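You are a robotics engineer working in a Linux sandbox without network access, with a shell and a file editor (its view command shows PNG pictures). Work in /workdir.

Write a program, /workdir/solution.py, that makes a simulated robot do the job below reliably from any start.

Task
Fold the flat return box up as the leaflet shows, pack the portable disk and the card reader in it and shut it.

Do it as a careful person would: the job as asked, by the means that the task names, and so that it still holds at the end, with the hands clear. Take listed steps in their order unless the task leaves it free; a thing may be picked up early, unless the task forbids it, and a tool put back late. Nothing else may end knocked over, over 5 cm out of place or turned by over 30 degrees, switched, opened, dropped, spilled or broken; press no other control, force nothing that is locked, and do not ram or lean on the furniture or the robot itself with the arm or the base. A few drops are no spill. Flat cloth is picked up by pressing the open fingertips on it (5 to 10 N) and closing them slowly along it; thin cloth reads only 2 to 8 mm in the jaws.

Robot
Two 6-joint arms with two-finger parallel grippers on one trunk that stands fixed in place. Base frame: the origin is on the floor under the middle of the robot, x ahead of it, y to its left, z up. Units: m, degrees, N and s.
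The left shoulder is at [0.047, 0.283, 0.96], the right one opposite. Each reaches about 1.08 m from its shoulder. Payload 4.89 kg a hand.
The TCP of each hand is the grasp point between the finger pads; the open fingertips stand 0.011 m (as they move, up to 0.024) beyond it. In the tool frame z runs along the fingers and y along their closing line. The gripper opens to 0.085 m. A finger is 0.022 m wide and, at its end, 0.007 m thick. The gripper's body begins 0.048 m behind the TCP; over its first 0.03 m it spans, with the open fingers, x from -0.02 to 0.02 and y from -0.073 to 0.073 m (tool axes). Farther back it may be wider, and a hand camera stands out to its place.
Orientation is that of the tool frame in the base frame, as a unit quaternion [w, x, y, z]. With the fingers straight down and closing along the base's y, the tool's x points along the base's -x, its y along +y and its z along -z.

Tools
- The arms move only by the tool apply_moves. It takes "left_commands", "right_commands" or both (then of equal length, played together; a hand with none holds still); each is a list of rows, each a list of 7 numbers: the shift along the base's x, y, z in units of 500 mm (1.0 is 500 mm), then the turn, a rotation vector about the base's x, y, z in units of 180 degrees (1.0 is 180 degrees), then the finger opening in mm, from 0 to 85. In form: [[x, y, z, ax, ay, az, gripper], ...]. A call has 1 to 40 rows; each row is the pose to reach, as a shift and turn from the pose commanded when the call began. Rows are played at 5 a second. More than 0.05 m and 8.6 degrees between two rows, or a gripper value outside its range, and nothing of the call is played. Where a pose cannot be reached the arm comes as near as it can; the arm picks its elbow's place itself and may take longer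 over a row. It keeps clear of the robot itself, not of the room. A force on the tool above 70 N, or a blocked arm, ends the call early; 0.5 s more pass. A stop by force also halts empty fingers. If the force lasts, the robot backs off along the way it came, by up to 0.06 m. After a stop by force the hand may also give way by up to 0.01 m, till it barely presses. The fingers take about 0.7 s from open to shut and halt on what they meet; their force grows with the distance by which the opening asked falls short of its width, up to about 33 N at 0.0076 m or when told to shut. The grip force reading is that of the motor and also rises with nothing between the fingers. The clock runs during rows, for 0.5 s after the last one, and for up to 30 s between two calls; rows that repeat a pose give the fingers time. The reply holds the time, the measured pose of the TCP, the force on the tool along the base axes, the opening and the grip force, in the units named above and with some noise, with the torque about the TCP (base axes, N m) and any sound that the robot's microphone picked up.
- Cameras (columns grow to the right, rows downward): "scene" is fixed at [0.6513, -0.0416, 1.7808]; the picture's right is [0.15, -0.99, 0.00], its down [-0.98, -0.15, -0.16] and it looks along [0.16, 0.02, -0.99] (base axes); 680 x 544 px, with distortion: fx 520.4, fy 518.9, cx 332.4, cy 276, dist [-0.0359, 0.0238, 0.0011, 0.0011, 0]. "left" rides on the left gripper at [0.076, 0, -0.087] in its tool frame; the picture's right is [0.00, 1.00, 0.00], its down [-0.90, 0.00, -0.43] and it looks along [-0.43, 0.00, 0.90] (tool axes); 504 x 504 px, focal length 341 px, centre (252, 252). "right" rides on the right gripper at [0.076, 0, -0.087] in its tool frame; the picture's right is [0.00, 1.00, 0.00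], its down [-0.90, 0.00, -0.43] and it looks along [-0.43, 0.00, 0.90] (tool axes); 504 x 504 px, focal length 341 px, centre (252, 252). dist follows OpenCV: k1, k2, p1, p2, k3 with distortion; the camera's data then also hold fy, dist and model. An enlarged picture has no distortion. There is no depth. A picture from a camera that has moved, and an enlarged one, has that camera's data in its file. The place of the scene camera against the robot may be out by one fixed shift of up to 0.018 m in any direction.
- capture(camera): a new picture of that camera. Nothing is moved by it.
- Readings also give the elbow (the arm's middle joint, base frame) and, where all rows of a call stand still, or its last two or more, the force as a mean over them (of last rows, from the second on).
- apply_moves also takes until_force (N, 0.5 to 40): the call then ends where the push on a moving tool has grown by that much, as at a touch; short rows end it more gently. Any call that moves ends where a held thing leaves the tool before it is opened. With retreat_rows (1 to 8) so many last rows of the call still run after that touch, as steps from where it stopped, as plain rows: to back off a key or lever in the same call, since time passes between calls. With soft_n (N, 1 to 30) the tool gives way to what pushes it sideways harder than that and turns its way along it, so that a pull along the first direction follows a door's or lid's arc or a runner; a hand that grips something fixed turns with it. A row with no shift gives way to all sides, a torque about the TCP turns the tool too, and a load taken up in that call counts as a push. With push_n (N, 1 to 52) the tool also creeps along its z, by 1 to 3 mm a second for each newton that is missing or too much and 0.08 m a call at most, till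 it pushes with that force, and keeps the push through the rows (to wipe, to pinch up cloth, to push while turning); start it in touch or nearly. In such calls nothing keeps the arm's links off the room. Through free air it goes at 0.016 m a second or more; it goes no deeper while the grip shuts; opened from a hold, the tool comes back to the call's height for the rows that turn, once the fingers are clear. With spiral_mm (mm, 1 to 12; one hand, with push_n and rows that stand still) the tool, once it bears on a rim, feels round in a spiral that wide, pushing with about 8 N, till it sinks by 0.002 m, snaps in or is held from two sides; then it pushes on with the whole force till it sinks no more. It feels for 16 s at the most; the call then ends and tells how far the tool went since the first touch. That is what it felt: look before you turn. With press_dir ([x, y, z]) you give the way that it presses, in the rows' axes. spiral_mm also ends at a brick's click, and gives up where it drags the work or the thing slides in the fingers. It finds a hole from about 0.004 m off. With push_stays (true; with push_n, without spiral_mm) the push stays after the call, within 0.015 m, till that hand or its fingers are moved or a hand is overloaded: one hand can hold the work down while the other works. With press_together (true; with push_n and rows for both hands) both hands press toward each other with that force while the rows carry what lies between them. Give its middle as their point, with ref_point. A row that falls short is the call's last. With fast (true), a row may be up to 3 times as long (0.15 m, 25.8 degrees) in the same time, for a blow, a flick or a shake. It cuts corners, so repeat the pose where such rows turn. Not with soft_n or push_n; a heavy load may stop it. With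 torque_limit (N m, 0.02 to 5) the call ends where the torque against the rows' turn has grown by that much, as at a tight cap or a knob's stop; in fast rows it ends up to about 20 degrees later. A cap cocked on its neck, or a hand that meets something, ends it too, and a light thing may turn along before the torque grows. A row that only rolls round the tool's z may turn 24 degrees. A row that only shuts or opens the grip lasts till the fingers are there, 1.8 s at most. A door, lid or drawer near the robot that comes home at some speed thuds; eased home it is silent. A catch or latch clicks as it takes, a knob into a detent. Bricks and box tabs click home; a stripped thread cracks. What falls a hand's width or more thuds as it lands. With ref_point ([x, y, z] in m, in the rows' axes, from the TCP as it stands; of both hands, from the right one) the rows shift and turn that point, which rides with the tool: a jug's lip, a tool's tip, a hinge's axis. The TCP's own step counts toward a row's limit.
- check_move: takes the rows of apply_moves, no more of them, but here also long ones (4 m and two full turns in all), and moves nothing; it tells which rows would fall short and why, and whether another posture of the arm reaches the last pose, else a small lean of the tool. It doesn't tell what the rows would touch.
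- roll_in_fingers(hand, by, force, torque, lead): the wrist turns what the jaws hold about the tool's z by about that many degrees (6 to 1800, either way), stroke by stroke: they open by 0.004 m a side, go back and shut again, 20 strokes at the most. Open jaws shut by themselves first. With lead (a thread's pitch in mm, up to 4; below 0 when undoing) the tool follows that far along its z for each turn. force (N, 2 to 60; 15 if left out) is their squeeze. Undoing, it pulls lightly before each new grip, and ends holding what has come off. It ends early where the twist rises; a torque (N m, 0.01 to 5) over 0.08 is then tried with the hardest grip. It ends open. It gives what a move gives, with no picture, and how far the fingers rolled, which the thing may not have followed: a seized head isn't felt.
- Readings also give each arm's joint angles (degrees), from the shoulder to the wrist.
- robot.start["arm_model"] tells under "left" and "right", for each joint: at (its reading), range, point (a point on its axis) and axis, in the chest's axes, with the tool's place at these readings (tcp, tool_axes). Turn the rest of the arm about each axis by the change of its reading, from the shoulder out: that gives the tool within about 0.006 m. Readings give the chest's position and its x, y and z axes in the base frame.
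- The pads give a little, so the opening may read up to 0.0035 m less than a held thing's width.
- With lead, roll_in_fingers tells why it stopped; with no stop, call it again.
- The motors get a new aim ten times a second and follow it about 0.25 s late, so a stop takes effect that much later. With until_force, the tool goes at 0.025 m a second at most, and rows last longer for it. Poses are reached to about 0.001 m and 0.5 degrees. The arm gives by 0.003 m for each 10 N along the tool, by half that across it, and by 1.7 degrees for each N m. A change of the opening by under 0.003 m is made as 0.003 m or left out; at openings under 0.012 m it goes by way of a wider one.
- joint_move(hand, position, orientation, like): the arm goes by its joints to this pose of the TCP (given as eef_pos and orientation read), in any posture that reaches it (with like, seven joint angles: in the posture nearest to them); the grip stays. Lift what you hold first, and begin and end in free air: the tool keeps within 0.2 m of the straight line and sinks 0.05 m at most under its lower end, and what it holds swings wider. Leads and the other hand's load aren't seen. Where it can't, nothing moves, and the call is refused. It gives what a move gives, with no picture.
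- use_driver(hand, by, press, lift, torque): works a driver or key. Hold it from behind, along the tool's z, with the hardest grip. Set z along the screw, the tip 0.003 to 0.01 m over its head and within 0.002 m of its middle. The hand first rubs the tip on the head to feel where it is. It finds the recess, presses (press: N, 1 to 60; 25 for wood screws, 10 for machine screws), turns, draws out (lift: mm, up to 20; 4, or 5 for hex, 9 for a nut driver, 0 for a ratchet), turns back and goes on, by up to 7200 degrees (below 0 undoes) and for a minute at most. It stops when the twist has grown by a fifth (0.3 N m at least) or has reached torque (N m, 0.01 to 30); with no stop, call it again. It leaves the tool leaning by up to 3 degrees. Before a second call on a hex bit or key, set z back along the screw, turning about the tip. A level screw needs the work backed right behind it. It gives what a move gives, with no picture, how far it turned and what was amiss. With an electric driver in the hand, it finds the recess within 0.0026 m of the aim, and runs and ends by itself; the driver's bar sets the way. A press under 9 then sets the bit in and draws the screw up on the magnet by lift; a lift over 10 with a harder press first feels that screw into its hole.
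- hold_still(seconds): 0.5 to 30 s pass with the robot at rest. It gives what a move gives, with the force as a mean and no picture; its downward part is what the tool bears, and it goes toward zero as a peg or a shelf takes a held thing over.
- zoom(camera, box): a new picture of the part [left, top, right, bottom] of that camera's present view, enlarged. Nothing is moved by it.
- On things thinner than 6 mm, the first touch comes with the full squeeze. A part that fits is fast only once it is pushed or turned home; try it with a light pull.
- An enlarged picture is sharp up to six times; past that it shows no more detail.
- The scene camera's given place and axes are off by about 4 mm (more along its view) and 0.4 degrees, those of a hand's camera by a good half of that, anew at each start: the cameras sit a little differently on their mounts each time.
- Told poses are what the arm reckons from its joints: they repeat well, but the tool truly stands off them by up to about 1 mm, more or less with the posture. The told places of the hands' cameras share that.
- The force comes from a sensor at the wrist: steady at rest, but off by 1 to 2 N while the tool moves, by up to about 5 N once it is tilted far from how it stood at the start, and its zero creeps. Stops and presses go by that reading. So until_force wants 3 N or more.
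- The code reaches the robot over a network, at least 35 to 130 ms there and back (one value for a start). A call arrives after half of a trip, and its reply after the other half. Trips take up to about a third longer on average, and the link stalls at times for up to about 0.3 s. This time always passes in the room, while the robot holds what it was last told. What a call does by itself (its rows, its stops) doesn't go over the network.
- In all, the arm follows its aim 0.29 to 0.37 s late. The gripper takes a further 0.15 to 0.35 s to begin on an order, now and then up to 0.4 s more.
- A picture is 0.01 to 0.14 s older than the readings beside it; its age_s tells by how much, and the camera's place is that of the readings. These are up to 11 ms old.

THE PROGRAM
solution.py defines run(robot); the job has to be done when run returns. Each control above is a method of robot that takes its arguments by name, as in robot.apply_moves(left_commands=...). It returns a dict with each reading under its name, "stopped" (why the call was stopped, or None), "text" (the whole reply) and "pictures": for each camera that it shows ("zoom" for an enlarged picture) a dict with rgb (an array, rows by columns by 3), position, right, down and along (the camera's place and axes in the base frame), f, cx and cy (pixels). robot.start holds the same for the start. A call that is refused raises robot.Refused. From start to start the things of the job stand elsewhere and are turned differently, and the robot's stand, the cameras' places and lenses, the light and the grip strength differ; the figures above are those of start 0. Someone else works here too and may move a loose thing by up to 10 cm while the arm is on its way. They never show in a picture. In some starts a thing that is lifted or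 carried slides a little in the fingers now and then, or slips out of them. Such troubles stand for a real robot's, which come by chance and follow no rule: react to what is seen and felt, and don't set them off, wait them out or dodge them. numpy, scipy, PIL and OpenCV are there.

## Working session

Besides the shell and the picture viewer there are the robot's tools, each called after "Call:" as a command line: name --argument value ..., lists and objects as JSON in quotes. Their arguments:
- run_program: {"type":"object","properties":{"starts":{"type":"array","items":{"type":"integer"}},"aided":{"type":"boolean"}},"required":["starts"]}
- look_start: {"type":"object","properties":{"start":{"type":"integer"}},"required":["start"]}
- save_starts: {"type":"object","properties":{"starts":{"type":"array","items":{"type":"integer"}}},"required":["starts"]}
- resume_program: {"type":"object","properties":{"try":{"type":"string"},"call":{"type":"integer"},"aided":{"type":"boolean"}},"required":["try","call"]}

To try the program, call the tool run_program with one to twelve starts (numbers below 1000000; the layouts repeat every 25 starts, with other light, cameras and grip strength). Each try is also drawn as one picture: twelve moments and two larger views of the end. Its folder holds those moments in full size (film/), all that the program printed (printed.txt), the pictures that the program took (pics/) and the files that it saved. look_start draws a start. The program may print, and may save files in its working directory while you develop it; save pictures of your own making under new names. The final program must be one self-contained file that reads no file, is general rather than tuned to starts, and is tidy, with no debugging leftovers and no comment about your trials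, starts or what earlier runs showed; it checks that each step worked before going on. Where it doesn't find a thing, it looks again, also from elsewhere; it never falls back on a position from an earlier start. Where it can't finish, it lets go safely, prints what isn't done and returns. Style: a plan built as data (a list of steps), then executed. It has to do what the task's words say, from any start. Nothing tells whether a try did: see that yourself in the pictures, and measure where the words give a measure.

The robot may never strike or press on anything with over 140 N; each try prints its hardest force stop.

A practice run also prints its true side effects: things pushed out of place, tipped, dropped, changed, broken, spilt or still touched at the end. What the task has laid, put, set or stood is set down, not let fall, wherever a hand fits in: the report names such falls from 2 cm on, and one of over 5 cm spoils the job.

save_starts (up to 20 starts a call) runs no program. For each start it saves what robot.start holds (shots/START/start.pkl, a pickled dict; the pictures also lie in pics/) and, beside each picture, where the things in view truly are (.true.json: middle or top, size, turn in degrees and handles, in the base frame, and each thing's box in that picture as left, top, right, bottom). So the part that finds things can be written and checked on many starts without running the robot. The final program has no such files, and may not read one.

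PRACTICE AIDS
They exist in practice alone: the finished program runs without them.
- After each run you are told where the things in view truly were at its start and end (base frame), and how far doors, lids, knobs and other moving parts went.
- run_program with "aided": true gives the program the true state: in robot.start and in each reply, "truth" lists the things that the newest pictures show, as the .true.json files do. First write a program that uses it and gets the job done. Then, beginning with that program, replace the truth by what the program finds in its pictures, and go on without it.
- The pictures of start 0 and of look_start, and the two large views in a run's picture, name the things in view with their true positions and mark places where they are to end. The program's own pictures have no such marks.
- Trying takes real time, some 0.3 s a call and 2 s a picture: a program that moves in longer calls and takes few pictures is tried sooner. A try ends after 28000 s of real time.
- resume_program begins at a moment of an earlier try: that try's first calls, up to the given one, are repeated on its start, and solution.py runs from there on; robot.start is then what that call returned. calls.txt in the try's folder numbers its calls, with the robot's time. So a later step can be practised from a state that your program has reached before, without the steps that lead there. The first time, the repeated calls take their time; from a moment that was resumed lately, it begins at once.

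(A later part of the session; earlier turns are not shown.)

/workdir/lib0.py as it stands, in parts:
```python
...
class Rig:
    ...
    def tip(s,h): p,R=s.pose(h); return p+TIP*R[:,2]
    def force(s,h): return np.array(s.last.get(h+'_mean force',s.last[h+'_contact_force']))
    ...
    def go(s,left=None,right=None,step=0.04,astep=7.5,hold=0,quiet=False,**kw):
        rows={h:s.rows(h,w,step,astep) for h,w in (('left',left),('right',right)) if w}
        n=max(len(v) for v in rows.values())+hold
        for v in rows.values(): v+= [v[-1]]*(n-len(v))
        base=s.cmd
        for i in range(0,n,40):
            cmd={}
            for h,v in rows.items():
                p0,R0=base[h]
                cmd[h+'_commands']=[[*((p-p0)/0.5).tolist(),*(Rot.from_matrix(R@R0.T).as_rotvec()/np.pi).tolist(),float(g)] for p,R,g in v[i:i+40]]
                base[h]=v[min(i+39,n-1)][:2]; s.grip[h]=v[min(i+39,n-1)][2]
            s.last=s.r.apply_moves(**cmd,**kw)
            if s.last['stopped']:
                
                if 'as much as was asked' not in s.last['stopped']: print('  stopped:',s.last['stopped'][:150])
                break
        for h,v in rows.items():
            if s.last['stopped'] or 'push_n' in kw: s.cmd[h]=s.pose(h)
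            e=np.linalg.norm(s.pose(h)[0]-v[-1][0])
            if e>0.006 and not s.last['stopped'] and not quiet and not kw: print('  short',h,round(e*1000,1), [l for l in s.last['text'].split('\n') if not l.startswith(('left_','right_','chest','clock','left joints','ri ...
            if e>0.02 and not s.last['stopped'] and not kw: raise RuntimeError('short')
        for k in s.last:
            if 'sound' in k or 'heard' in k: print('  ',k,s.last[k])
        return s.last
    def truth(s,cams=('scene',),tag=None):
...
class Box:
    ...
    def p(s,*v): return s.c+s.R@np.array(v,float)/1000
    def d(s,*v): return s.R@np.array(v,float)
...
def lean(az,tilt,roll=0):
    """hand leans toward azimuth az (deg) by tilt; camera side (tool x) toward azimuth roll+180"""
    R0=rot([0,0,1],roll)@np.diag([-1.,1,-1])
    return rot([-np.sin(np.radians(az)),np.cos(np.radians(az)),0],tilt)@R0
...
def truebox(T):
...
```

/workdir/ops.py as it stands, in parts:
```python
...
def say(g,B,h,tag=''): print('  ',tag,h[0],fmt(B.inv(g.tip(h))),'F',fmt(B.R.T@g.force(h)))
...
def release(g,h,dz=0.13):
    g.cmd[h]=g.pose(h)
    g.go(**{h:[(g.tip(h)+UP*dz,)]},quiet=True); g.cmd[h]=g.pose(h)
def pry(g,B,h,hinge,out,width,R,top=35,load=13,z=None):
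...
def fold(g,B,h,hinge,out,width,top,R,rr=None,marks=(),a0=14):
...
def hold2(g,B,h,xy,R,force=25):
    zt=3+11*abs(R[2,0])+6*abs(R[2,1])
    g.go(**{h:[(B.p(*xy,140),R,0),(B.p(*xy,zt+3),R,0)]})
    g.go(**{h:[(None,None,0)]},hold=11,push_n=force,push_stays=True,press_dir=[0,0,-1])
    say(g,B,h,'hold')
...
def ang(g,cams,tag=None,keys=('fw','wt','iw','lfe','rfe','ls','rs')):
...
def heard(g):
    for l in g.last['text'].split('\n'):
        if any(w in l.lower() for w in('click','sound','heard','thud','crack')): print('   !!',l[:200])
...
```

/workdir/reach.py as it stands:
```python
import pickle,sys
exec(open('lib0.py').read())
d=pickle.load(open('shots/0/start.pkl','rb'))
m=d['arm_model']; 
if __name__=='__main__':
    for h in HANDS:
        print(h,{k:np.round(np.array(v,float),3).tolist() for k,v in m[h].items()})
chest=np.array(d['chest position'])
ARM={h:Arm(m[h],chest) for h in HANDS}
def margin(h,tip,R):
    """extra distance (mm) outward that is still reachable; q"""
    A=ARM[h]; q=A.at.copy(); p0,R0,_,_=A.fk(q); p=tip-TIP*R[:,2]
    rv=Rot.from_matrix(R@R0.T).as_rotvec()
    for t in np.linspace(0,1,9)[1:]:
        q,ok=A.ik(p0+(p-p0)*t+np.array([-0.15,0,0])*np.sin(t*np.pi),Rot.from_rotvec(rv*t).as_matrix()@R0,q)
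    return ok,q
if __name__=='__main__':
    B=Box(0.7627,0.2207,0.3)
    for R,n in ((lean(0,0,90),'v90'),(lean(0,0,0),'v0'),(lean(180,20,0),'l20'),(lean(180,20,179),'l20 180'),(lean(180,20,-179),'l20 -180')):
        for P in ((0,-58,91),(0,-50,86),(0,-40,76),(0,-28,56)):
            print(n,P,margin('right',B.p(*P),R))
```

Call:
resume_program --try "025_start0" --call 116 --aided true

```text
start 0: the program ran to its end; ended at 279 s after 31 calls; force stops 0; side effects: return box is still touched; return box front is still touched; return box inner is still touched; picture: runs/028_start0/film.png
truly, at the start (base frame, m): flat return box middle [0.817, 0.13, 0.741], turned -15.0 degrees; portable disk middle [0.735, -0.142, 0.748], turned -48.0 degrees; flat return box inside top [0.817, 0.131, 0.743], turned -15.0 degrees; card reader middle [0.958, -0.103, 0.748], turned 65.0 degrees; flat return box left back ear middle [0.728, 0.259, 0.741], turned to 0.0 degrees (shut 90.0, open 0.0); flat return box left side middle [0.702, 0.16, 0.741], turned to -0.0 degrees (shut 90.0, open 0.0); flat return box left front ear middle [0.676, 0.06, 0.741], turned to -0.0 degrees (shut 90.0, open 0.0); flat return box left lid wing middle [0.765, 0.355, 0.741], turned to 0.0 degrees (shut 90.0, open 0.0); flat return box back wall middle [0.843, 0.229, 0.741], turned to -0.0 degrees (shut 90.0, open 0.0); flat return box lid middle [0.868, 0.324, 0.741], turned to 0.0 degrees (shut 90.0, open 0.0); flat return box front wall middle [0.79, 0.03, 0.741], turned to -0.0 degrees (shut 90.0, open 0.0); flat return box wall top middle [0.783, 0.001, 0.741], turned to -0.0 degrees (shut 90.0, open 0.0); flat return box inner wall middle [0.775, -0.028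, 0.741], turned to -0.0 degrees (shut 90.0, open 0.0); flat return box lid flap middle [0.891, 0.415, 0.741], turned to 0.0 degrees (shut 90.0, open 0.0); flat return box right back ear middle [0.957, 0.199, 0.741], turned to 0.0 degrees (shut 90.0, open 0.0); flat return box right side middle [0.931, 0.1, 0.741], turned to -0.0 degrees (shut 90.0, open 0.0)
truly, at the end (base frame, m): flat return box middle [0.764, 0.221, 0.741], turned 0.0 degrees; portable disk middle [0.735, -0.142, 0.748], turned -48.0 degrees; flat return box inside top [0.764, 0.223, 0.743], turned 0.0 degrees; card reader middle [0.958, -0.103, 0.748], turned 65.0 degrees; flat return box inner wall middle [0.764, 0.151, 0.772], turned to 120.6 degrees (shut 90.0, open 0.0); flat return box front wall middle [0.764, 0.145, 0.768], turned to 90.5 degrees (shut 90.0, open 0.0); flat return box wall top middle [0.764, 0.148, 0.796], turned to 58.8 degrees (shut 90.0, open 0.0); flat return box back wall middle [0.763, 0.325, 0.741], turned to 0.2 degrees (shut 90.0, open 0.0); flat return box left front ear middle [0.701, 0.148, 0.769], turned to 90.0 degrees (shut 90.0, open 0.0); flat return box right back ear middle [0.827, 0.299, 0.769], turned to 81.5 degrees (shut 90.0, open 0.0); flat return box left back ear middle [0.7, 0.299, 0.769], turned to 81.6 degrees (shut 90.0, open 0.0); flat return box right front ear middle [0.827, 0.148, 0.769], turned to 90.0 degrees (shut 90.0, open 0.0); flat return box right side middle [0.856, 0.222, 0.768], turned to 87.7 degrees (shut 90.0, open 0.0); flat return box left side middle [0.671, 0.221, 0.768], turned to 87.8 degrees (shut 90.0, open 0.0); flat return box lid middle [0.763, 0.423, 0.742], turned to -0.2 degrees (shut 90.0, open 0.0); flat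 return box right lid wing middle [0.87, 0.426, 0.742], turned to 0.1 degrees (shut 90.0, open 0.0)
truly, parts that move: flat return box left back ear turns from 90 (shut) to 0 (open) degrees: 0 at the start, 0 to 81.6 on the way, 81.6 at the end; flat return box left side turns from 90 (shut) to 0 (open) degrees: -0 at the start, -0 to 87.8 on the way, 87.8 at the end; flat return box left front ear turns from 90 (shut) to 0 (open) degrees: -0 at the start, -0 to 90 on the way, 90 at the end; flat return box left lid wing turns from 90 (shut) to 0 (open) degrees: 0 at the start, 0 to 0 on the way, 0 at the end; flat return box back wall turns from 90 (shut) to 0 (open) degrees: -0 at the start, -0 to 0.2 on the way, 0.2 at the end; flat return box lid turns from 90 (shut) to 0 (open) degrees: 0 at the start, -0.2 to 0 on the way, -0.2 at the end; flat return box front wall turns from 90 (shut) to 0 (open) degrees: -0 at the start, -0 to 90.5 on the way, 90.5 at the end; flat return box wall top turns from 90 (shut) to 0 (open) degrees: -0 at the start, -0 to 58.8 on the way, 58.8 at the end
    r [0.3 -139.0 23.9] F [0.0 -2.6 0.9]
      fw 4.1 wt 8.3 iw 88.3 lfe 81.6 rfe 79.8 ls 82.3 rs 78.4 [0.763, 0.221, 0.741] 0.0 
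   [ 25  12 106  20   0] gap 0.0 23.7 r [-0.1 -121.5 45.9] F [0.3 -3.8 0.6]
      fw 28.7 wt 8.5 iw 87.6 lfe 81.6 rfe 79.8 ls 82.3 rs 78.4 [0.763, 0.221, 0.741] 0.0 
   [ 50  12 102  28   0] gap 0.0 23.4 r [0.1 -91.7 66.1] F [1.0 -3.1 1.5]
      fw 52.4 wt 8.8 iw 86.3 lfe 81.6 rfe 79.8 ls 82.3 rs 78.4 [0.763, 0.221, 0.741] 0.0 
   [70 12 96 35  0] gap 0.0 23.2 r [-0.7 -63.3 71.4] F [1.4 -3.0 1.6]
      fw 68.7 wt 8.4 iw 86.2 lfe 84.8 rfe 83.3 ls 80.6 rs 76.7 [0.763, 0.221, 0.741] 0.0 
   [87 12 92 35  0] gap 0.0 22.7 r [-0.1 -43.3 66.9] F [1.0 -2.5 4.0]
      fw 83.2 wt 8.4 iw 85.1 lfe 88.1 rfe 97.8 ls 80.2 rs 76.8 [0.763, 0.221, 0.741] 0.0 
   [87 12 92 35 50] gap 50.0 0.7 r [0.3 -67.8 64.3] F [-0.0 -0.2 2.9]
      fw 80.9 wt 8.3 iw 87.1 lfe 87.5 rfe 87.2 ls 80.1 rs 77.9 [0.763, 0.221, 0.741] 0.0 
  short right 9.9 []
   [ 88  12 120  36  42] gap 43.6 6.1 r [-0.0 -60.1 55.4] F [0.0 5.3 18.1]
      fw 85.6 wt 7.8 iw 96.6 lfe 88.6 rfe 93.1 ls 80.5 rs 81.4 [0.763, 0.221, 0.741] 0.0 
  stopped: stopped in row 6 (right hand): the held thing left the tool; the commanded pose is now the measured one
   [ 88  20 140  38  32] gap 34.0 1.2 r [0.1 -63.0 40.3] F [0.2 -0.6 2.6]
      fw 89.6 wt 9.8 iw 118.2 lfe 89.6 rfe 89.5 ls 84.0 rs 84.0 [0.763, 0.221, 0.741] 0.0 
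  short right 8.8 []
   [ 90  40 160  40  22] gap 24.8 10.1 r [0.2 -65.2 31.9] F [-1.2 3.9 16.3]
      fw 89.7 wt 31.2 iw 119.2 lfe 89.6 rfe 89.6 ls 85.9 rs 85.9 [0.764, 0.221, 0.741] 0.0 
  stopped: stopped in row 10 (right hand): the held thing left the tool; the commanded pose is now the measured one
   [ 90  80 180  42  12] gap 12.1 3.6 r [-0.1 -71.4 15.6] F [0.9 5.3 8.8]
      fw 90.4 wt 53.9 iw 121.1 lfe 89.9 rfe 89.9 ls 87.5 rs 87.5 [0.764, 0.221, 0.741] 0.0 
   [ 90  90 180  42   0] gap 9.2 22.9 r [-0.1 -72.6 15.0] F [-2.6 -11.0 6.2]
      fw 90.5 wt 58.8 iw 120.6 lfe 90.0 rfe 90.0 ls 87.7 rs 87.7 [0.764, 0.221, 0.741] 0.0
```

```bash
cd /workdir && tail -1 runs/028_start0/calls.txt; cat > e1.py <<'EOF'
def run(robot):
    robot.start=robot.hold_still(seconds=0.5)
    g=Rig(robot); B=Box(0.7637,0.2212,0.3); h='left'; g.grip['right']=0
    release(g,'left',0.09)
    R=B.R@lean(70,30,-20)
    g.go(left=[(B.p(55,-20,90),R,0),(B.p(55,-70,70),R,0)],hold=2); say(g,B,h); ang(g,('left',),'p0')
    for z in (62,59,56,53,50,47):
        g.go(left=[(B.p(55,-70,z),R,0)],hold=2,step=0.002,quiet=True); say(g,B,h,str(z)); heard(g); ang(g,('left',))
        if g.force(h)[2]>35: break
    g.go(left=[(B.p(55,-60,90),R,0)],hold=2); ang(g,('left',))
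    g.go(right=[(None,None,40)],hold=4); ang(g,('left',),'p1'); heard(g)
    print(g.last['text'][-600:])
EOF
cat lib0.py ops.py e1.py > solution.py
```

```text
147 278.9 s capture
```

Call:
resume_program --try "028_start0" --call 147 --aided true

```text
start 0: the program ran to its end; ended at 301 s after 20 calls; force stops 0; side effects: return box inner is still touched; picture: runs/029_start0/film.png
truly, at the start (base frame, m): flat return box middle [0.817, 0.13, 0.741], turned -15.0 degrees; portable disk middle [0.735, -0.142, 0.748], turned -48.0 degrees; flat return box inside top [0.817, 0.131, 0.743], turned -15.0 degrees; card reader middle [0.958, -0.103, 0.748], turned 65.0 degrees; flat return box left back ear middle [0.728, 0.259, 0.741], turned to 0.0 degrees (shut 90.0, open 0.0); flat return box left side middle [0.702, 0.16, 0.741], turned to -0.0 degrees (shut 90.0, open 0.0); flat return box left front ear middle [0.676, 0.06, 0.741], turned to -0.0 degrees (shut 90.0, open 0.0); flat return box left lid wing middle [0.765, 0.355, 0.741], turned to 0.0 degrees (shut 90.0, open 0.0); flat return box back wall middle [0.843, 0.229, 0.741], turned to -0.0 degrees (shut 90.0, open 0.0); flat return box lid middle [0.868, 0.324, 0.741], turned to 0.0 degrees (shut 90.0, open 0.0); flat return box front wall middle [0.79, 0.03, 0.741], turned to -0.0 degrees (shut 90.0, open 0.0); flat return box wall top middle [0.783, 0.001, 0.741], turned to -0.0 degrees (shut 90.0, open 0.0); flat return box inner wall middle [0.775, -0.028, 0.741], turned to -0.0 degrees (shut 90.0, open 0.0); flat return box lid flap middle [0.891, 0.415, 0.741], turned to 0.0 degrees (shut 90.0, open 0.0); flat return box right back ear middle [0.957, 0.199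, 0.741], turned to 0.0 degrees (shut 90.0, open 0.0); flat return box right side middle [0.931, 0.1, 0.741], turned to -0.0 degrees (shut 90.0, open 0.0)
truly, at the end (base frame, m): flat return box middle [0.764, 0.22, 0.742], turned 0.0 degrees; portable disk middle [0.735, -0.142, 0.748], turned -48.0 degrees; flat return box inside top [0.764, 0.222, 0.743], turned 0.0 degrees; card reader middle [0.958, -0.103, 0.748], turned 65.0 degrees; flat return box inner wall middle [0.764, 0.16, 0.776], turned to 104.7 degrees (shut 90.0, open 0.0); flat return box front wall middle [0.764, 0.143, 0.768], turned to 88.5 degrees (shut 90.0, open 0.0); flat return box wall top middle [0.764, 0.145, 0.797], turned to 49.0 degrees (shut 90.0, open 0.0); flat return box left front ear middle [0.701, 0.147, 0.769], turned to 89.5 degrees (shut 90.0, open 0.0); flat return box right side middle [0.857, 0.22, 0.768], turned to 87.6 degrees (shut 90.0, open 0.0); flat return box left side middle [0.672, 0.22, 0.768], turned to 87.6 degrees (shut 90.0, open 0.0); flat return box right back ear middle [0.828, 0.298, 0.769], turned to 81.4 degrees (shut 90.0, open 0.0); flat return box left back ear middle [0.7, 0.298, 0.769], turned to 81.5 degrees (shut 90.0, open 0.0); flat return box back wall middle [0.764, 0.324, 0.742], turned to -0.0 degrees (shut 90.0, open 0.0); flat return box lid middle [0.764, 0.422, 0.741], turned to -0.0 degrees (shut 90.0, open 0.0); flat return box right lid wing middle [0.871, 0.425, 0.742], turned to 0.1 degrees (shut 90.0, open 0.0); flat return box left lid wing middle [0.657, 0.425, 0.741], turned to 0.0 degrees (shut 90.0, open 0.0)
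truly, parts that move: flat return box left back ear turns from 90 (shut) to 0 (open) degrees: 0 at the start, 0 to 81.6 on the way, 81.5 at the end; flat return box left side turns from 90 (shut) to 0 (open) degrees: -0 at the start, -0 to 88 on the way, 87.6 at the end; flat return box left front ear turns from 90 (shut) to 0 (open) degrees: -0 at the start, -0 to 90 on the way, 89.5 at the end; flat return box left lid wing turns from 90 (shut) to 0 (open) degrees: 0 at the start, 0 to 0 on the way, 0 at the end; flat return box back wall turns from 90 (shut) to 0 (open) degrees: -0 at the start, -0.2 to 0.2 on the way, -0 at the end; flat return box lid turns from 90 (shut) to 0 (open) degrees: 0 at the start, -0.2 to 0 on the way, -0 at the end; flat return box front wall turns from 90 (shut) to 0 (open) degrees: -0 at the start, -0 to 90.5 on the way, 88.5 at the end; flat return box wall top turns from 90 (shut) to 0 (open) degrees: -0 at the start, -0 to 61.2 on the way, 49 at the end
    l [55.5 -70.2 70.6] F [-1.1 0.2 -1.0]
      fw 90.5 wt 59.5 iw 120.0 lfe 90.0 rfe 90.0 ls 87.9 rs 87.9 [0.764, 0.224, 0.742] 0.0 
   62 l [55.6 -70.1 62.6] F [-1.2 0.0 -0.7]
      fw 90.5 wt 59.7 iw 119.8 lfe 90.0 rfe 90.0 ls 87.9 rs 87.9 [0.764, 0.224, 0.742] 0.0 
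   59 l [55.6 -70.3 60.5] F [-1.4 0.2 1.6]
      fw 90.5 wt 59.9 iw 119.6 lfe 90.0 rfe 90.0 ls 87.9 rs 87.9 [0.764, 0.225, 0.741] 0.0 
   56 l [55.5 -70.0 59.7] F [-2.4 0.3 5.7]
      fw 90.5 wt 60.1 iw 119.4 lfe 90.0 rfe 90.0 ls 88.0 rs 88.0 [0.764, 0.225, 0.741] 0.0 
   53 l [55.5 -70.1 59.3] F [-3.8 0.4 10.6]
      fw 90.5 wt 60.3 iw 119.2 lfe 90.0 rfe 90.0 ls 88.0 rs 88.0 [0.764, 0.225, 0.742] 0.0 
   50 l [55.7 -70.0 59.0] F [-5.7 0.5 16.9]
      fw 90.5 wt 60.7 iw 118.9 lfe 90.0 rfe 90.0 ls 88.0 rs 88.0 [0.765, 0.225, 0.742] 0.0 
   47 l [55.8 -70.0 58.9] F [-7.0 0.6 21.3]
      fw 90.4 wt 61.1 iw 118.5 lfe 90.0 rfe 90.0 ls 88.0 rs 88.0 [0.765, 0.225, 0.742] 0.0 
      fw 90.4 wt 61.2 iw 118.4 lfe 90.0 rfe 90.0 ls 88.0 rs 88.0 [0.765, 0.225, 0.741] 0.0 
      fw 88.5 wt 49.1 iw 104.8 lfe 89.5 rfe 89.5 ls 87.6 rs 87.6 [0.764, 0.22, 0.741] 0.0 
0.1, 52.9, 0.0, 57.6, 99.4, 61.7, -22.8]
left_elbow: [0.3992, 0.4141, 1.2169]
right_eef_pos: [0.7573, 0.1515, 0.7786]
right_orientation: [0.132, -0.001, 0.991, -0.002]
right_contact_force: [0.9, -1.0, 1.3]
right_mean force: [0.71, -1.07, 1.25]
right_ft_torque: [0.31, 0.06, 0.04]
right_finger_gap: 0.0403
right_finger_force: 0.5
right_joint angles: [33.0, 64.7, 0.0, 48.0, 125.5, 98.3, 32.0]
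right_elbow: [0.3782, -0.2051, 1.1421]
right joints allow a turn about the tool's z of: [140.0, -200.0]
chest position: [-0.0001, -0.0002, 0.96]
chest axes: [[1.0, 0.0, 0.0], [0.0, 1.0, 0.0], [0.0, 0.0, 1.0]]
```

```bash
cd /workdir && cat > e1.py <<'EOF'
def run(robot):
    robot.start=robot.hold_still(seconds=0.5)
    g=Rig(robot); B=Box(0.7637,0.2212,0.3); h='left'; g.grip['right']=0
    g.go(right=[(g.tip('right')+B.d(0,-0.0005,0),None,12)],hold=3); say(g,B,'right',str(g.last['right_finger_gap']))
    release(g,'left',0.09)
    R=B.R@lean(45,25,-45)
    g.go(left=[(B.p(45,-20,90),R,0),(B.p(45,-74,68),R,0)],hold=2); say(g,B,h); ang(g,('left',),'p0')
    for F in (15,25,35):
        g.go(left=[(None,None,0)],hold=8,push_n=F,push_stays=True,press_dir=[0,0,-1]); say(g,B,h,str(F)); heard(g); ang(g,('left',))
    for w in (0,12,0):
        g.go(right=[(None,None,w)],hold=4); say(g,B,h,f'w {w} {g.last["right_finger_gap"]}'); heard(g); ang(g,('left',))
    release(g,'left',0.04); ang(g,('left',))
    g.go(right=[(None,None,40)],hold=4); ang(g,('left',),'p1'); heard(g)
EOF
cat lib0.py ops.py e1.py > solution.py
```

```text
(no output)
```

Call:
resume_program --try "028_start0" --call 147 --aided true

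```text
start 0: the program ran to its end; ended at 308 s after 21 calls; force stops 0; side effects: none; picture: runs/030_start0/film.png
truly, at the start (base frame, m): flat return box middle [0.817, 0.13, 0.741], turned -15.0 degrees; portable disk middle [0.735, -0.142, 0.748], turned -48.0 degrees; flat return box inside top [0.817, 0.131, 0.743], turned -15.0 degrees; card reader middle [0.958, -0.103, 0.748], turned 65.0 degrees; flat return box left back ear middle [0.728, 0.259, 0.741], turned to 0.0 degrees (shut 90.0, open 0.0); flat return box left side middle [0.702, 0.16, 0.741], turned to -0.0 degrees (shut 90.0, open 0.0); flat return box left front ear middle [0.676, 0.06, 0.741], turned to -0.0 degrees (shut 90.0, open 0.0); flat return box left lid wing middle [0.765, 0.355, 0.741], turned to 0.0 degrees (shut 90.0, open 0.0); flat return box back wall middle [0.843, 0.229, 0.741], turned to -0.0 degrees (shut 90.0, open 0.0); flat return box lid middle [0.868, 0.324, 0.741], turned to 0.0 degrees (shut 90.0, open 0.0); flat return box front wall middle [0.79, 0.03, 0.741], turned to -0.0 degrees (shut 90.0, open 0.0); flat return box wall top middle [0.783, 0.001, 0.741], turned to -0.0 degrees (shut 90.0, open 0.0); flat return box inner wall middle [0.775, -0.028, 0.741], turned to -0.0 degrees (shut 90.0, open 0.0); flat return box lid flap middle [0.891, 0.415, 0.741], turned to 0.0 degrees (shut 90.0, open 0.0); flat return box right back ear middle [0.957, 0.199, 0.741], turned to 0.0 degrees (shut 90.0, open 0.0); flat return box right side middle [0.931, 0.1, 0.741], turned to -0.0 degrees (shut 90.0, open 0.0)
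truly, at the end (base frame, m): flat return box middle [0.765, 0.224, 0.741], turned 0.0 degrees; portable disk middle [0.735, -0.142, 0.748], turned -48.0 degrees; flat return box inside top [0.765, 0.225, 0.743], turned 0.0 degrees; card reader middle [0.958, -0.103, 0.748], turned 65.0 degrees; flat return box inner wall middle [0.765, 0.154, 0.769], turned to 92.4 degrees (shut 90.0, open 0.0); flat return box front wall middle [0.765, 0.147, 0.768], turned to 89.5 degrees (shut 90.0, open 0.0); flat return box wall top middle [0.765, 0.15, 0.795], turned to 86.9 degrees (shut 90.0, open 0.0); flat return box left front ear middle [0.703, 0.15, 0.768], turned to 89.6 degrees (shut 90.0, open 0.0); flat return box right side middle [0.857, 0.224, 0.768], turned to 89.1 degrees (shut 90.0, open 0.0); flat return box left side middle [0.673, 0.223, 0.768], turned to 89.1 degrees (shut 90.0, open 0.0); flat return box left back ear middle [0.702, 0.301, 0.768], turned to 81.5 degrees (shut 90.0, open 0.0); flat return box right back ear middle [0.827, 0.302, 0.768], turned to 81.4 degrees (shut 90.0, open 0.0); flat return box back wall middle [0.764, 0.327, 0.741], turned to -0.0 degrees (shut 90.0, open 0.0); flat return box lid middle [0.764, 0.425, 0.741], turned to 0.0 degrees (shut 90.0, open 0.0); flat return box left lid wing middle [0.657, 0.428, 0.742], turned to 0.0 degrees (shut 90.0, open 0.0); leaflet middle [1.176, 0.121, 0.873], turned -78.0 degrees
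truly, parts that move: flat return box left back ear turns from 90 (shut) to 0 (open) degrees: 0 at the start, 0 to 81.6 on the way, 81.5 at the end; flat return box left side turns from 90 (shut) to 0 (open) degrees: -0 at the start, -0 to 89.1 on the way, 89.1 at the end; flat return box left front ear turns from 90 (shut) to 0 (open) degrees: -0 at the start, -0 to 90 on the way, 89.6 at the end; flat return box left lid wing turns from 90 (shut) to 0 (open) degrees: 0 at the start, 0 to 0 on the way, 0 at the end; flat return box back wall turns from 90 (shut) to 0 (open) degrees: -0 at the start, -1.1 to 0.2 on the way, -0 at the end; flat return box lid turns from 90 (shut) to 0 (open) degrees: 0 at the start, -0.2 to 0.1 on the way, 0 at the end; flat return box front wall turns from 90 (shut) to 0 (open) degrees: -0 at the start, -0 to 90.5 on the way, 89.5 at the end; flat return box wall top turns from 90 (shut) to 0 (open) degrees: -0 at the start, -0 to 88.5 on the way, 86.9 at the end
   0.0137 r [-0.4 -70.7 14.8] F [-0.6 -4.7 4.4]
    l [45.0 -74.1 67.6] F [-1.1 -0.1 -1.1]
      fw 90.4 wt 54.6 iw 120.4 lfe 89.9 rfe 89.9 ls 87.7 rs 87.7 [0.763, 0.223, 0.742] 1.0 
   15 l [44.9 -73.8 59.2] F [-3.8 0.3 11.7]
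      fw 90.2 wt 59.4 iw 116.6 lfe 89.7 rfe 89.7 ls 87.9 rs 87.9 [0.763, 0.223, 0.742] 1.0 
   25 l [45.2 -73.7 58.0] F [-7.4 1.5 23.6]
      fw 89.7 wt 69.9 iw 106.9 lfe 89.6 ls 88.3 rs 88.3 [0.763, 0.223, 0.742] 1.0 
   35 l [45.5 -73.6 57.9] F [-9.6 0.8 33.7]
      fw 89.7 wt 70.0 iw 106.7 lfe 89.6 ls 88.3 rs 88.3 [0.763, 0.224, 0.742] 1.0 
   w 0 0.0092 l [45.6 -72.7 57.4] F [-8.5 2.0 34.2]
      fw 90.2 wt 73.1 iw 107.1 lfe 89.8 rfe 89.8 ls 88.5 rs 88.5 [0.764, 0.224, 0.742] 0.0 
   heard click, click
   w 12 0.0124 l [45.8 -73.6 56.0] F [-7.2 2.5 33.3]
   !! heard: click, click
      fw 89.9 wt 87.9 iw 92.6 lfe 89.6 rfe 89.6 ls 89.1 rs 89.1 [0.764, 0.224, 0.743] 0.0 1
   w 0 0.0092 l [46.1 -73.0 56.1] F [-7.2 3.5 33.9]
      fw 90.0 wt 88.5 iw 92.1 lfe 89.6 rfe 89.6 ls 89.1 rs 89.1 [0.764, 0.224, 0.742] 0.0 
      fw 90.0 wt 88.3 iw 92.3 lfe 89.6 rfe 89.6 ls 89.1 rs 89.1 [0.765, 0.224, 0.742] 0.0 
      fw 89.5 wt 86.9 iw 92.4 lfe 89.6 ls 89.1 rs 89.1 [0.765, 0.224, 0.741] 0.0
```

```bash
cd /workdir && tail -4 runs/030_start0/calls.txt; cat > e1.py <<'EOF'
LK=('bw','lid','lf','llw','rlw','lbe','rbe')
def run(robot):
    robot.start=robot.hold_still(seconds=0.5)
    g=Rig(robot); g.grip['right']=0
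    g.go(left=[(g.tip('left')+[-0.05,0.15,0.08],)])
    t=g.tip('right')
    g.go(right=[(t+[0,0,0.001],),(t+[-0.005,-0.11,0.001],),(t+[-0.005,-0.11,-0.001],)],step=0.02,hold=1)
    g.go(right=[(None,None,30)],hold=3); g.go(right=[(g.tip('right')+[0,0,0.1],)])
    B=truebox(g.truth(('scene','left','right')))
    hold2(g,B,'right',(0,175),B.R@lean(-100,40,-100),32)
    h='left'; R=B.R@lean(0,0,-90)
    pry(g,B,h,(0,272.5),(0,1),46.5,R,load=16); ang(g,('left',),None,LK)
    fold(g,B,h,(0,272.5),(0,1),46.5,130,R,marks=(110,)); ang(g,('left',),'f',LK)
    for sx in (1,-1):
        release(g,'right',0.06)
        hold2(g,B,'right',(-15*sx,200),B.R@lean(-100,40,-100),32)
        R=B.R@lean(0,0,0 if sx<0 else -179)
        g.go(left=[(B.p(sx*100,260,150),B.R@lean(0,0,-90))])
        pry(g,B,h,(sx*87,205),(sx,0),45.6,R,load=16); ang(g,('left',),None,LK)
        fold(g,B,h,(sx*87,205),(sx,0),45.6,170,R,marks=(120,150)); ang(g,('left',),f'w{sx}',LK)
EOF
cat lib0.py ops.py e1.py > solution.py; cat > chk.py <<'EOF'
exec(open('reach.py').read().replace("__name__=='__main__'","False"))
B=Box(0.76,0.114,0)
for R in (lean(0,0,-179),lean(0,0,179)): print(margin('left',B.p(148,205,2),R))
print(margin('right',B.p(15,200,5),lean(-100,40,-100)))
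EOF
python3 chk.py
```

```text
165 304.7 s apply_moves
166 304.8 s capture
167 307.9 s apply_moves
168 308.1 s capture
(False, array([  -2.2,   63.1,   48.5,  111.6,   90. , -175. ]))
(False, array([ -2.2,  63.1,  48.5, 111.6,  90. , 175. ]))
(True, array([ 30.9,  80.9,  28.1, 137.7,  60.9, 138.5]))
```

```bash
cd /workdir && for r in 012 013 014; do echo == $r; sed -n '/^def run/,$p' runs/${r}_start0/solution.py; done; cat runs/014_start0/printed.txt | cut -c1-150
```

```text
== 012
def run(robot):
    g=Rig(robot); B=Box(0.8166,0.1296,-14.8)
    hold(g,B,'right',(15,-35),-100,force=20)
    lift_fold(g,B,'left',(-91.5,25),(-1,0),53.5,155,B.R@lean(0,0,0),marks=(110,130,140,148))
    release(g,'right')
    g.go(right=[(np.array([0.65,-0.2,0.95]),lean(0,0,0))])
    B=truebox(g.truth(('scene','left'),'a'))
    R=B.R@lean(0,0,90)
    g.go(left=[(B.p(-91.5,30,110),R,40),(B.p(-91.5,30,22),R,40),(None,None,0)],hold=3)
    say(g,B,'left','pinch'); print(g.last['left_finger_gap'])
    B2=Box(0.76,0.22,0)
    g.go(left=[(B2.p(-91.5,30,22.5),lean(0,0,90),0)],step=0.015,astep=3,hold=2)
    say(g,B2,'left','moved')
    g.go(left=[(None,None,40)],hold=2)
    release(g,'left',0.15)
    B=truebox(g.truth(('scene','left'),'b'))
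    hold(g,B,'right',(-15,-35),-100,force=20)
    lift_fold(g,B,'left',(91.5,25),(1,0),53.5,150,B.R@lean(0,0,0),marks=(130,140))
    B=truebox(g.truth(('scene','left','right'),'c'))
== 013
def run(robot):
    g=Rig(robot); B=Box(0.8166,0.1296,-14.8); h='left'; R=g.pose(h)[1]
    s=B.inv(g.tip(h)); out=np.array([-1,0,0.]); width=53.5
    arc=lambda a: s-out*(width*(1-np.cos(np.radians(a)))-1.5*np.sin(np.radians(a)))+UP*width*np.sin(np.radians(a))
    for a in (1,2,3,4,6,8,10,12,14,17,20,24):
        g.go(**{h:[(B.p(*arc(a)),R,0)]},hold=2)
        say(g,B,h,f'{a} {ang(g)}')
== 014
def run(robot):
    g=Rig(robot); B=Box(0.8166,0.1296,-14.8)
    hold(g,B,'right',(15,-35),-100,force=32)
    lift_fold(g,B,'left',(-91.5,25),(-1,0),53.5,155,B.R@lean(0,0,0),marks=(110,130,140,148))
    release(g,'right')
    g.go(right=[(np.array([0.65,-0.2,0.95]),lean(0,0,0))])
    B=truebox(g.truth(('scene','left'),'a'))
    R=B.R@lean(0,0,90)
    g.go(left=[(B.p(-91.5,30,110),R,40),(B.p(-91.5,30,22),R,40),(None,None,0)],hold=3)
    say(g,B,'left','pinch'); print(g.last['left_finger_gap'])
    B2=Box(0.76,0.22,0)
    g.go(left=[(B2.p(-91.5,30,22.5),lean(0,0,90),0)],step=0.015,astep=3,hold=2)
    say(g,B2,'left','moved')
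    g.go(left=[(None,None,40)],hold=2)
    release(g,'left',0.15)
    B=truebox(g.truth(('scene','left'),'b'))
    hold(g,B,'right',(-15,-35),-100,force=32)
    lift_fold(g,B,'left',(91.5,25),(1,0),53.5,150,B.R@lean(0,0,0),marks=(130,140))
    B=truebox(g.truth(('scene','left','right'),'c'))
   hold r [14.9 -34.7 9.5] F [-3.0 -3.0 25.8]
   z 0.0 edge 1 14.5 cmd [-150.3 25.0 0.4] l [-155.1 25.7 -0.2] F [-14.6 2.0 2.3]
   lifted l [-146.3 26.1 28.6] F [-17.3 2.1 5.5]
   at 25 l [-150.7 25.4 11.1] F [-6.4 -0.1 -0.1]
   at 40 l [-144.9 25.4 22.6] F [-7.0 0.4 -0.3]
   at 60 l [-132.1 25.6 35.6] F [-5.7 1.2 1.4]
   at 90 l [-105.0 26.0 43.7] F [-3.4 0.7 0.3]
   at 110 l [-90.3 25.5 42.0] F [-4.3 1.4 1.2]
   at 130 l [-77.0 25.7 35.9] F [-2.2 0.1 2.5]
   at 140 l [-71.5 25.5 31.2] F [-3.9 0.3 4.9]
   at 148 l [-68.6 25.7 28.0] F [-6.8 -0.1 7.9]
   at 155 l [-66.0 25.5 24.7] F [-9.1 0.8 11.8]
T a [0.818, 0.13, 0.741] -15.0 0 {'ls': 81.7, 'lbe': -10.4, 'lfe': -10.4}
   box [817.8 129.8] -15.0
   pinch l [-91.7 30.5 21.6] F [-0.2 0.8 0.6]
0.0029
   moved l [-91.5 30.6 22.5] F [0.3 0.2 0.0]
T b [0.76, 0.219, 0.742] 0.0 0 {'ls': 81.7, 'lbe': -10.4, 'lfe': -10.4}
   box [760.4 219.5] 0.2
   hold r [-15.1 -35.1 9.2] F [-4.7 -2.2 25.9]
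   z -0.3 edge 1 13.5 cmd [151.2 25.0 0.1] l [155.5 25.7 1.4] F [13.5 1.3 0.2]
   lifted l [145.9 25.6 30.6] F [10.8 0.7 2.2]
   at 25 l [150.8 25.2 12.4] F [5.7 -0.9 -0.3]
   at 40 l [144.0 25.0 23.6] F [5.3 -0.5 -0.6]
   at 60 l [131.2 25.3 36.1] F [3.3 -0.1 -1.7]
   at 90 l [104.8 25.3 44.5] F [3.2 -0.3 0.7]
   at 130 l [76.7 25.2 35.6] F [2.3 -0.1 2.9]
   at 140 l [72.4 25.1 32.0] F [4.4 -0.4 4.0]
   at 150 l [69.3 25.4 28.5] F [7.0 -0.3 8.0]
T c [0.761, 0.22, 0.741] 0.0 0 {'ls': 81.6, 'lfe': -10.4, 'rs': 77.9, 'rfe': -3.1, 'rbe': -3.0, 'lbe': -10.3}
   box [760.5 219.8] 0.4
```

```bash
cd /workdir && python3 - <<'EOF'
s=open('e1.py').read()
s=s.replace("(-15*sx,200)","(-15*sx,160)").replace("B.R@lean(0,0,0 if sx<0 else -179)","B.R@lean(0,0,0)").replace("(sx*87,205)","(sx*87,222)").replace("B.R@lean(0,0,-90))])","B.R@lean(0,0,0))])")
open('e1.py','w').write(s)
EOF
cat lib0.py ops.py e1.py > solution.py
```

```text
(no output)
```

Call:
resume_program --try "030_start0" --call 166 --aided true

```text
start 0: the program crashed; ended at 348 s after 24 calls; force stops 2, the hardest at 93 N; side effects: none; picture: runs/031_start0/film.png
truly, at the start (base frame, m): flat return box middle [0.817, 0.13, 0.741], turned -15.0 degrees; portable disk middle [0.735, -0.142, 0.748], turned -48.0 degrees; flat return box inside top [0.817, 0.131, 0.743], turned -15.0 degrees; card reader middle [0.958, -0.103, 0.748], turned 65.0 degrees; flat return box left back ear middle [0.728, 0.259, 0.741], turned to 0.0 degrees (shut 90.0, open 0.0); flat return box left side middle [0.702, 0.16, 0.741], turned to -0.0 degrees (shut 90.0, open 0.0); flat return box left front ear middle [0.676, 0.06, 0.741], turned to -0.0 degrees (shut 90.0, open 0.0); flat return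 box left lid wing middle [0.765, 0.355, 0.741], turned to 0.0 degrees (shut 90.0, open 0.0); flat return box back wall middle [0.843, 0.229, 0.741], turned to -0.0 degrees (shut 90.0, open 0.0); flat return box lid middle [0.868, 0.324, 0.741], turned to 0.0 degrees (shut 90.0, open 0.0); flat return box front wall middle [0.79, 0.03, 0.741], turned to -0.0 degrees (shut 90.0, open 0.0); flat return box wall top middle [0.783, 0.001, 0.741], turned to -0.0 degrees (shut 90.0, open 0.0); flat return box inner wall middle [0.775, -0.028, 0.741], turned to -0.0 degrees (shut 90.0, open 0.0); flat return box lid flap middle [0.891, 0.415, 0.741], turned to 0.0 degrees (shut 90.0, open 0.0); flat return box right back ear middle [0.957, 0.199, 0.741], turned to 0.0 degrees (shut 90.0, open 0.0); flat return box right side middle [0.931, 0.1, 0.741], turned to -0.0 degrees (shut 90.0, open 0.0)
truly, at the end (base frame, m): flat return box middle [0.759, 0.093, 0.742], turned 0.0 degrees; portable disk middle [0.735, -0.142, 0.748], turned -48.0 degrees; flat return box inside top [0.759, 0.094, 0.743], turned 0.0 degrees; card reader middle [0.958, -0.103, 0.748], turned 65.0 degrees; flat return box lid flap middle [0.759, 0.387, 0.742], turned to -0.0 degrees (shut 90.0, open 0.0); flat return box lid middle [0.759, 0.294, 0.742], turned to 0.0 degrees (shut 90.0, open 0.0); flat return box back wall middle [0.759, 0.196, 0.741], turned to -0.0 degrees (shut 90.0, open 0.0); flat return box left lid wing middle [0.652, 0.297, 0.742], turned to 0.0 degrees (shut 90.0, open 0.0); flat return box right lid wing middle [0.866, 0.297, 0.742], turned to 0.1 degrees (shut 90.0, open 0.0); flat return box left back ear middle [0.696, 0.17, 0.768], turned to 81.4 degrees (shut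 90.0, open 0.0); flat return box right back ear middle [0.822, 0.17, 0.768], turned to 81.3 degrees (shut 90.0, open 0.0); flat return box left side middle [0.668, 0.092, 0.768], turned to 89.1 degrees (shut 90.0, open 0.0); flat return box right side middle [0.851, 0.093, 0.768], turned to 89.1 degrees (shut 90.0, open 0.0); flat return box inner wall middle [0.76, 0.023, 0.769], turned to 92.5 degrees (shut 90.0, open 0.0); flat return box wall top middle [0.76, 0.019, 0.795], turned to 86.7 degrees (shut 90.0, open 0.0); flat return box front wall middle [0.76, 0.016, 0.768], turned to 89.5 degrees (shut 90.0, open 0.0)
truly, parts that move: flat return box left back ear turns from 90 (shut) to 0 (open) degrees: 0 at the start, 0 to 81.6 on the way, 81.4 at the end; flat return box left side turns from 90 (shut) to 0 (open) degrees: -0 at the start, -0 to 89.1 on the way, 89.1 at the end; flat return box left front ear turns from 90 (shut) to 0 (open) degrees: -0 at the start, -0 to 90 on the way, 89.6 at the end; flat return box left lid wing turns from 90 (shut) to 0 (open) degrees: 0 at the start, 0 to 0 on the way, 0 at the end; flat return box back wall turns from 90 (shut) to 0 (open) degrees: -0 at the start, -1.1 to 0.2 on the way, -0 at the end; flat return box lid turns from 90 (shut) to 0 (open) degrees: 0 at the start, -0.2 to 0.1 on the way, 0 at the end; flat return box front wall turns from 90 (shut) to 0 (open) degrees: -0 at the start, -0 to 90.5 on the way, 89.5 at the end; flat return box wall top turns from 90 (shut) to 0 (open) degrees: -0 at the start, -0 to 88.5 on the way, 86.7 at the end
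T None [0.76, 0.115, 0.741] 0.0 0 {'wt': 86.8, 'iw': 92.4, 'fw': 89.5, 'lfe': 89.6, 'rfe': 89.6, 'ls': 89.1, 'rs': 89.1, 'lbe': 81.5, 'rbe': 81.4}
   box [759.6 115.2] 0.2
  stopped: stopped in row 19 (right hand): the force on the tool passed its limit at 93 N (the readings are from after the stop) (hand on the other arm); the com
   hold r [4.4 178.9 87.0] F [-0.4 -2.4 23.9]
  stopped: stopped in row 11 (left hand): the force on the tool passed its limit at 70 N (the readings are from after the stop); the commanded pose is now the me
   z 0.1 edge 9 0.5 cmd [0.0 306.0 0.5] l [-0.7 306.2 0.7] F [-0.4 1.2 0.0]
   lifted l [-0.3 297.4 27.2] F [-0.4 0.5 -0.8]
Traceback (most recent call last):
  File "solution.py", line 238, in run
    pry(g,B,h,(0,272.5),(0,1),46.5,R,load=16); ang(g,('left',),None,LK)
    ~~~^^^^^^^^^^^^^^^^^^^^^^^^^^^^^^^^^^^^^^
  File "solution.py", line 143, in pry
    if (g.force(h)-f0)@B.d(*out)<2.5: raise RuntimeError('missed')
                                      ^^^^^^^^^^^^^^^^^^^^^^^^^^^^
RuntimeError: missed
```

```bash
cd /workdir && python3 - <<'EOF'
s=open('e1.py').read()
s=s.replace("g.go(left=[(g.tip('left')+[-0.05,0.15,0.08],)])","g.go(left=[(g.tip('left')+[0,0.05,0.05],),(np.array([0.74,0.47,0.9]),lean(0,0,-90))])")
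s=s.replace("g.go(left=[(B.p(sx*100,260,150),B.R@lean(0,0,0))])","g.go(left=[(B.p(sx*150,260,150),B.R@lean(0,0,0))])")
s=s.replace("        release(g,'right',0.06)\n","        g.go(left=[(B.p(0,340,150),)]); release(g,'right',0.06)\n")
open('e1.py','w').write(s)
EOF
cat lib0.py ops.py e1.py > solution.py
```

```text
(no output)
```

Call:
resume_program --try "030_start0" --call 166 --aided true

```text
start 0: the program crashed; ended at 358 s after 29 calls; force stops 0; side effects: none; picture: runs/032_start0/film.png
truly, at the start (base frame, m): flat return box middle [0.817, 0.13, 0.741], turned -15.0 degrees; portable disk middle [0.735, -0.142, 0.748], turned -48.0 degrees; flat return box inside top [0.817, 0.131, 0.743], turned -15.0 degrees; card reader middle [0.958, -0.103, 0.748], turned 65.0 degrees; flat return box left back ear middle [0.728, 0.259, 0.741], turned to 0.0 degrees (shut 90.0, open 0.0); flat return box left side middle [0.702, 0.16, 0.741], turned to -0.0 degrees (shut 90.0, open 0.0); flat return box left front ear middle [0.676, 0.06, 0.741], turned to -0.0 degrees (shut 90.0, open 0.0); flat return box left lid wing middle [0.765, 0.355, 0.741], turned to 0.0 degrees (shut 90.0, open 0.0); flat return box back wall middle [0.843, 0.229, 0.741], turned to -0.0 degrees (shut 90.0, open 0.0); flat return box lid middle [0.868, 0.324, 0.741], turned to 0.0 degrees (shut 90.0, open 0.0); flat return box front wall middle [0.79, 0.03, 0.741], turned to -0.0 degrees (shut 90.0, open 0.0); flat return box wall top middle [0.783, 0.001, 0.741], turned to -0.0 degrees (shut 90.0, open 0.0); flat return box inner wall middle [0.775, -0.028, 0.741], turned to -0.0 degrees (shut 90.0, open 0.0); flat return box lid flap middle [0.891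, 0.415, 0.741], turned to 0.0 degrees (shut 90.0, open 0.0); flat return box right back ear middle [0.957, 0.199, 0.741], turned to 0.0 degrees (shut 90.0, open 0.0); flat return box right side middle [0.931, 0.1, 0.741], turned to -0.0 degrees (shut 90.0, open 0.0)
truly, at the end (base frame, m): flat return box middle [0.76, 0.115, 0.742], turned 0.0 degrees; portable disk middle [0.735, -0.142, 0.748], turned -48.0 degrees; card reader middle [0.958, -0.103, 0.748], turned 65.0 degrees; flat return box lid middle [0.759, 0.316, 0.741], turned to 0.1 degrees (shut 90.0, open 0.0); flat return box back wall middle [0.76, 0.218, 0.742], turned to -0.1 degrees (shut 90.0, open 0.0); flat return box left back ear middle [0.697, 0.192, 0.769], turned to 81.4 degrees (shut 90.0, open 0.0); flat return box right back ear middle [0.823, 0.193, 0.769], turned to 81.4 degrees (shut 90.0, open 0.0); flat return box lid flap middle [0.759, 0.397, 0.762], turned to 65.3 degrees (shut 90.0, open 0.0); flat return box left lid wing middle [0.652, 0.319, 0.742], turned to 0.3 degrees (shut 90.0, open 0.0); flat return box right lid wing middle [0.866, 0.32, 0.742], turned to 0.3 degrees (shut 90.0, open 0.0); flat return box left side middle [0.668, 0.115, 0.768], turned to 89.1 degrees (shut 90.0, open 0.0); flat return box right side middle [0.852, 0.116, 0.768], turned to 89.1 degrees (shut 90.0, open 0.0); flat return box wall top middle [0.76, 0.042, 0.795], turned to 86.7 degrees (shut 90.0, open 0.0); flat return box front wall middle [0.76, 0.038, 0.768], turned to 89.5 degrees (shut 90.0, open 0.0); leaflet middle [1.176, 0.121, 0.873], turned -78.0 degrees
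truly, parts that move: flat return box left back ear turns from 90 (shut) to 0 (open) degrees: 0 at the start, 0 to 81.5 on the way, 81.4 at the end; flat return box left side turns from 90 (shut) to 0 (open) degrees: -0 at the start, -0 to 89.1 on the way, 89.1 at the end; flat return box left front ear turns from 90 (shut) to 0 (open) degrees: -0 at the start, -0 to 89.6 on the way, 89.6 at the end; flat return box left lid wing turns from 90 (shut) to 0 (open) degrees: 0 at the start, 0 to 0.3 on the way, 0.3 at the end; flat return box back wall turns from 90 (shut) to 0 (open) degrees: -0 at the start, -0.1 to -0 on the way, -0.1 at the end; flat return box lid turns from 90 (shut) to 0 (open) degrees: 0 at the start, 0 to 0.1 on the way, 0.1 at the end; flat return box front wall turns from 90 (shut) to 0 (open) degrees: -0 at the start, -0 to 90 on the way, 89.5 at the end; flat return box wall top turns from 90 (shut) to 0 (open) degrees: -0 at the start, -0 to 88.3 on the way, 86.7 at the end
T None [0.76, 0.115, 0.741] 0.0 0 {'wt': 86.7, 'iw': 92.5, 'fw': 89.5, 'lfe': 89.6, 'rfe': 89.6, 'ls': 89.1, 'rs': 89.1, 'lbe': 81.5, 'rbe': 81.4}
   box [759.7 115.4] 0.3
   hold r [-0.6 175.8 9.3] F [-4.9 -2.5 24.9]
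  short left 6.7 []
   z -0.3 edge 2 15.3 cmd [0.0 321.6 0.1] l [-0.5 328.7 0.1] F [-1.2 15.7 -0.3]
  short left 6.3 []
   lifted l [-0.2 320.4 26.1] F [-4.3 15.5 5.1]
      bw -0.1 lid 0.1 lf 13.6 llw 0.3 rlw 0.2 lbe 81.5 rbe 81.4 [0.76, 0.115, 0.742] 0.0 
   at 25 l [-0.5 325.2 8.3] F [-0.1 4.1 -1.0]
   at 40 l [-0.7 320.1 18.7] F [-0.6 4.8 -1.7]
   at 60 l [-0.7 310.1 29.1] F [-0.2 3.9 -1.3]
   at 90 l [-0.0 286.5 37.7] F [-0.6 3.4 0.5]
   at 110 l [0.1 273.9 36.5] F [-0.9 3.7 1.7]
   at 130 l [-0.3 263.3 31.1] F [0.5 2.5 2.5]
      bw -0.1 lid 0.1 lf 65.3 llw 0.3 rlw 0.2 lbe 81.4 rbe 81.4 [0.76, 0.115, 0.742] 0.0 
Traceback (most recent call last):
  File "solution.py", line 241, in run
    g.go(left=[(B.p(0,340,150),)]); release(g,'right',0.06)
                                    ~~~~~~~^^^^^^^^^^^^^^^^
  File "solution.py", line 121, in release
    g.go(**{h:[(g.tip(h)+UP*dz,)]},quiet=True); g.cmd[h]=g.pose(h)
    ~~~~^^^^^^^^^^^^^^^^^^^^^^^^^^^^^^^^^^^^^^
  File "solution.py", line 74, in go
    if e>0.02 and not s.last['stopped'] and not kw: raise RuntimeError('short')
                                                    ^^^^^^^^^^^^^^^^^^^^^^^^^^^
RuntimeError: short
```

```bash
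cd /workdir && sed -i 's/if e>0.02 and not s.last\[.stopped.\] and not kw:/if e>0.02 and not quiet and not s.last["stopped"] and not kw:/; s/if e>0.006 and/if e>0.012 and/' lib0.py && tail -3 runs/032_start0/calls.txt && cat > e1.py <<'EOF'
LK=('bw','lid','lf','llw','rlw','lbe','rbe')
def run(robot):
    robot.start=robot.hold_still(seconds=0.5)
    g=Rig(robot); B=Box(0.7597,0.1154,0.3); h='left'
    for sx in (1,-1):
        hold2(g,B,'right',(-15*sx,160),B.R@lean(-100,40,-100),32)
        R=B.R@lean(0,0,0)
        g.go(left=[(B.p(sx*150,260,150),B.R@lean(0,0,0))])
        pry(g,B,h,(sx*87,222),(sx,0),45.6,R,load=16); ang(g,('left',),None,LK)
        fold(g,B,h,(sx*87,222),(sx,0),45.6,170,R,marks=(120,150)); ang(g,('left',),f'w{sx}',LK)
        g.go(left=[(B.p(sx*60,240,150),),(B.p(0,340,150),)]); release(g,'right',0.06)
    ang(g,('left','scene'),'e',LK)
EOF
cat lib0.py ops.py e1.py > solution.py
```

```text
193 355.5 s capture
194 356.9 s apply_moves
195 358.1 s apply_moves
```

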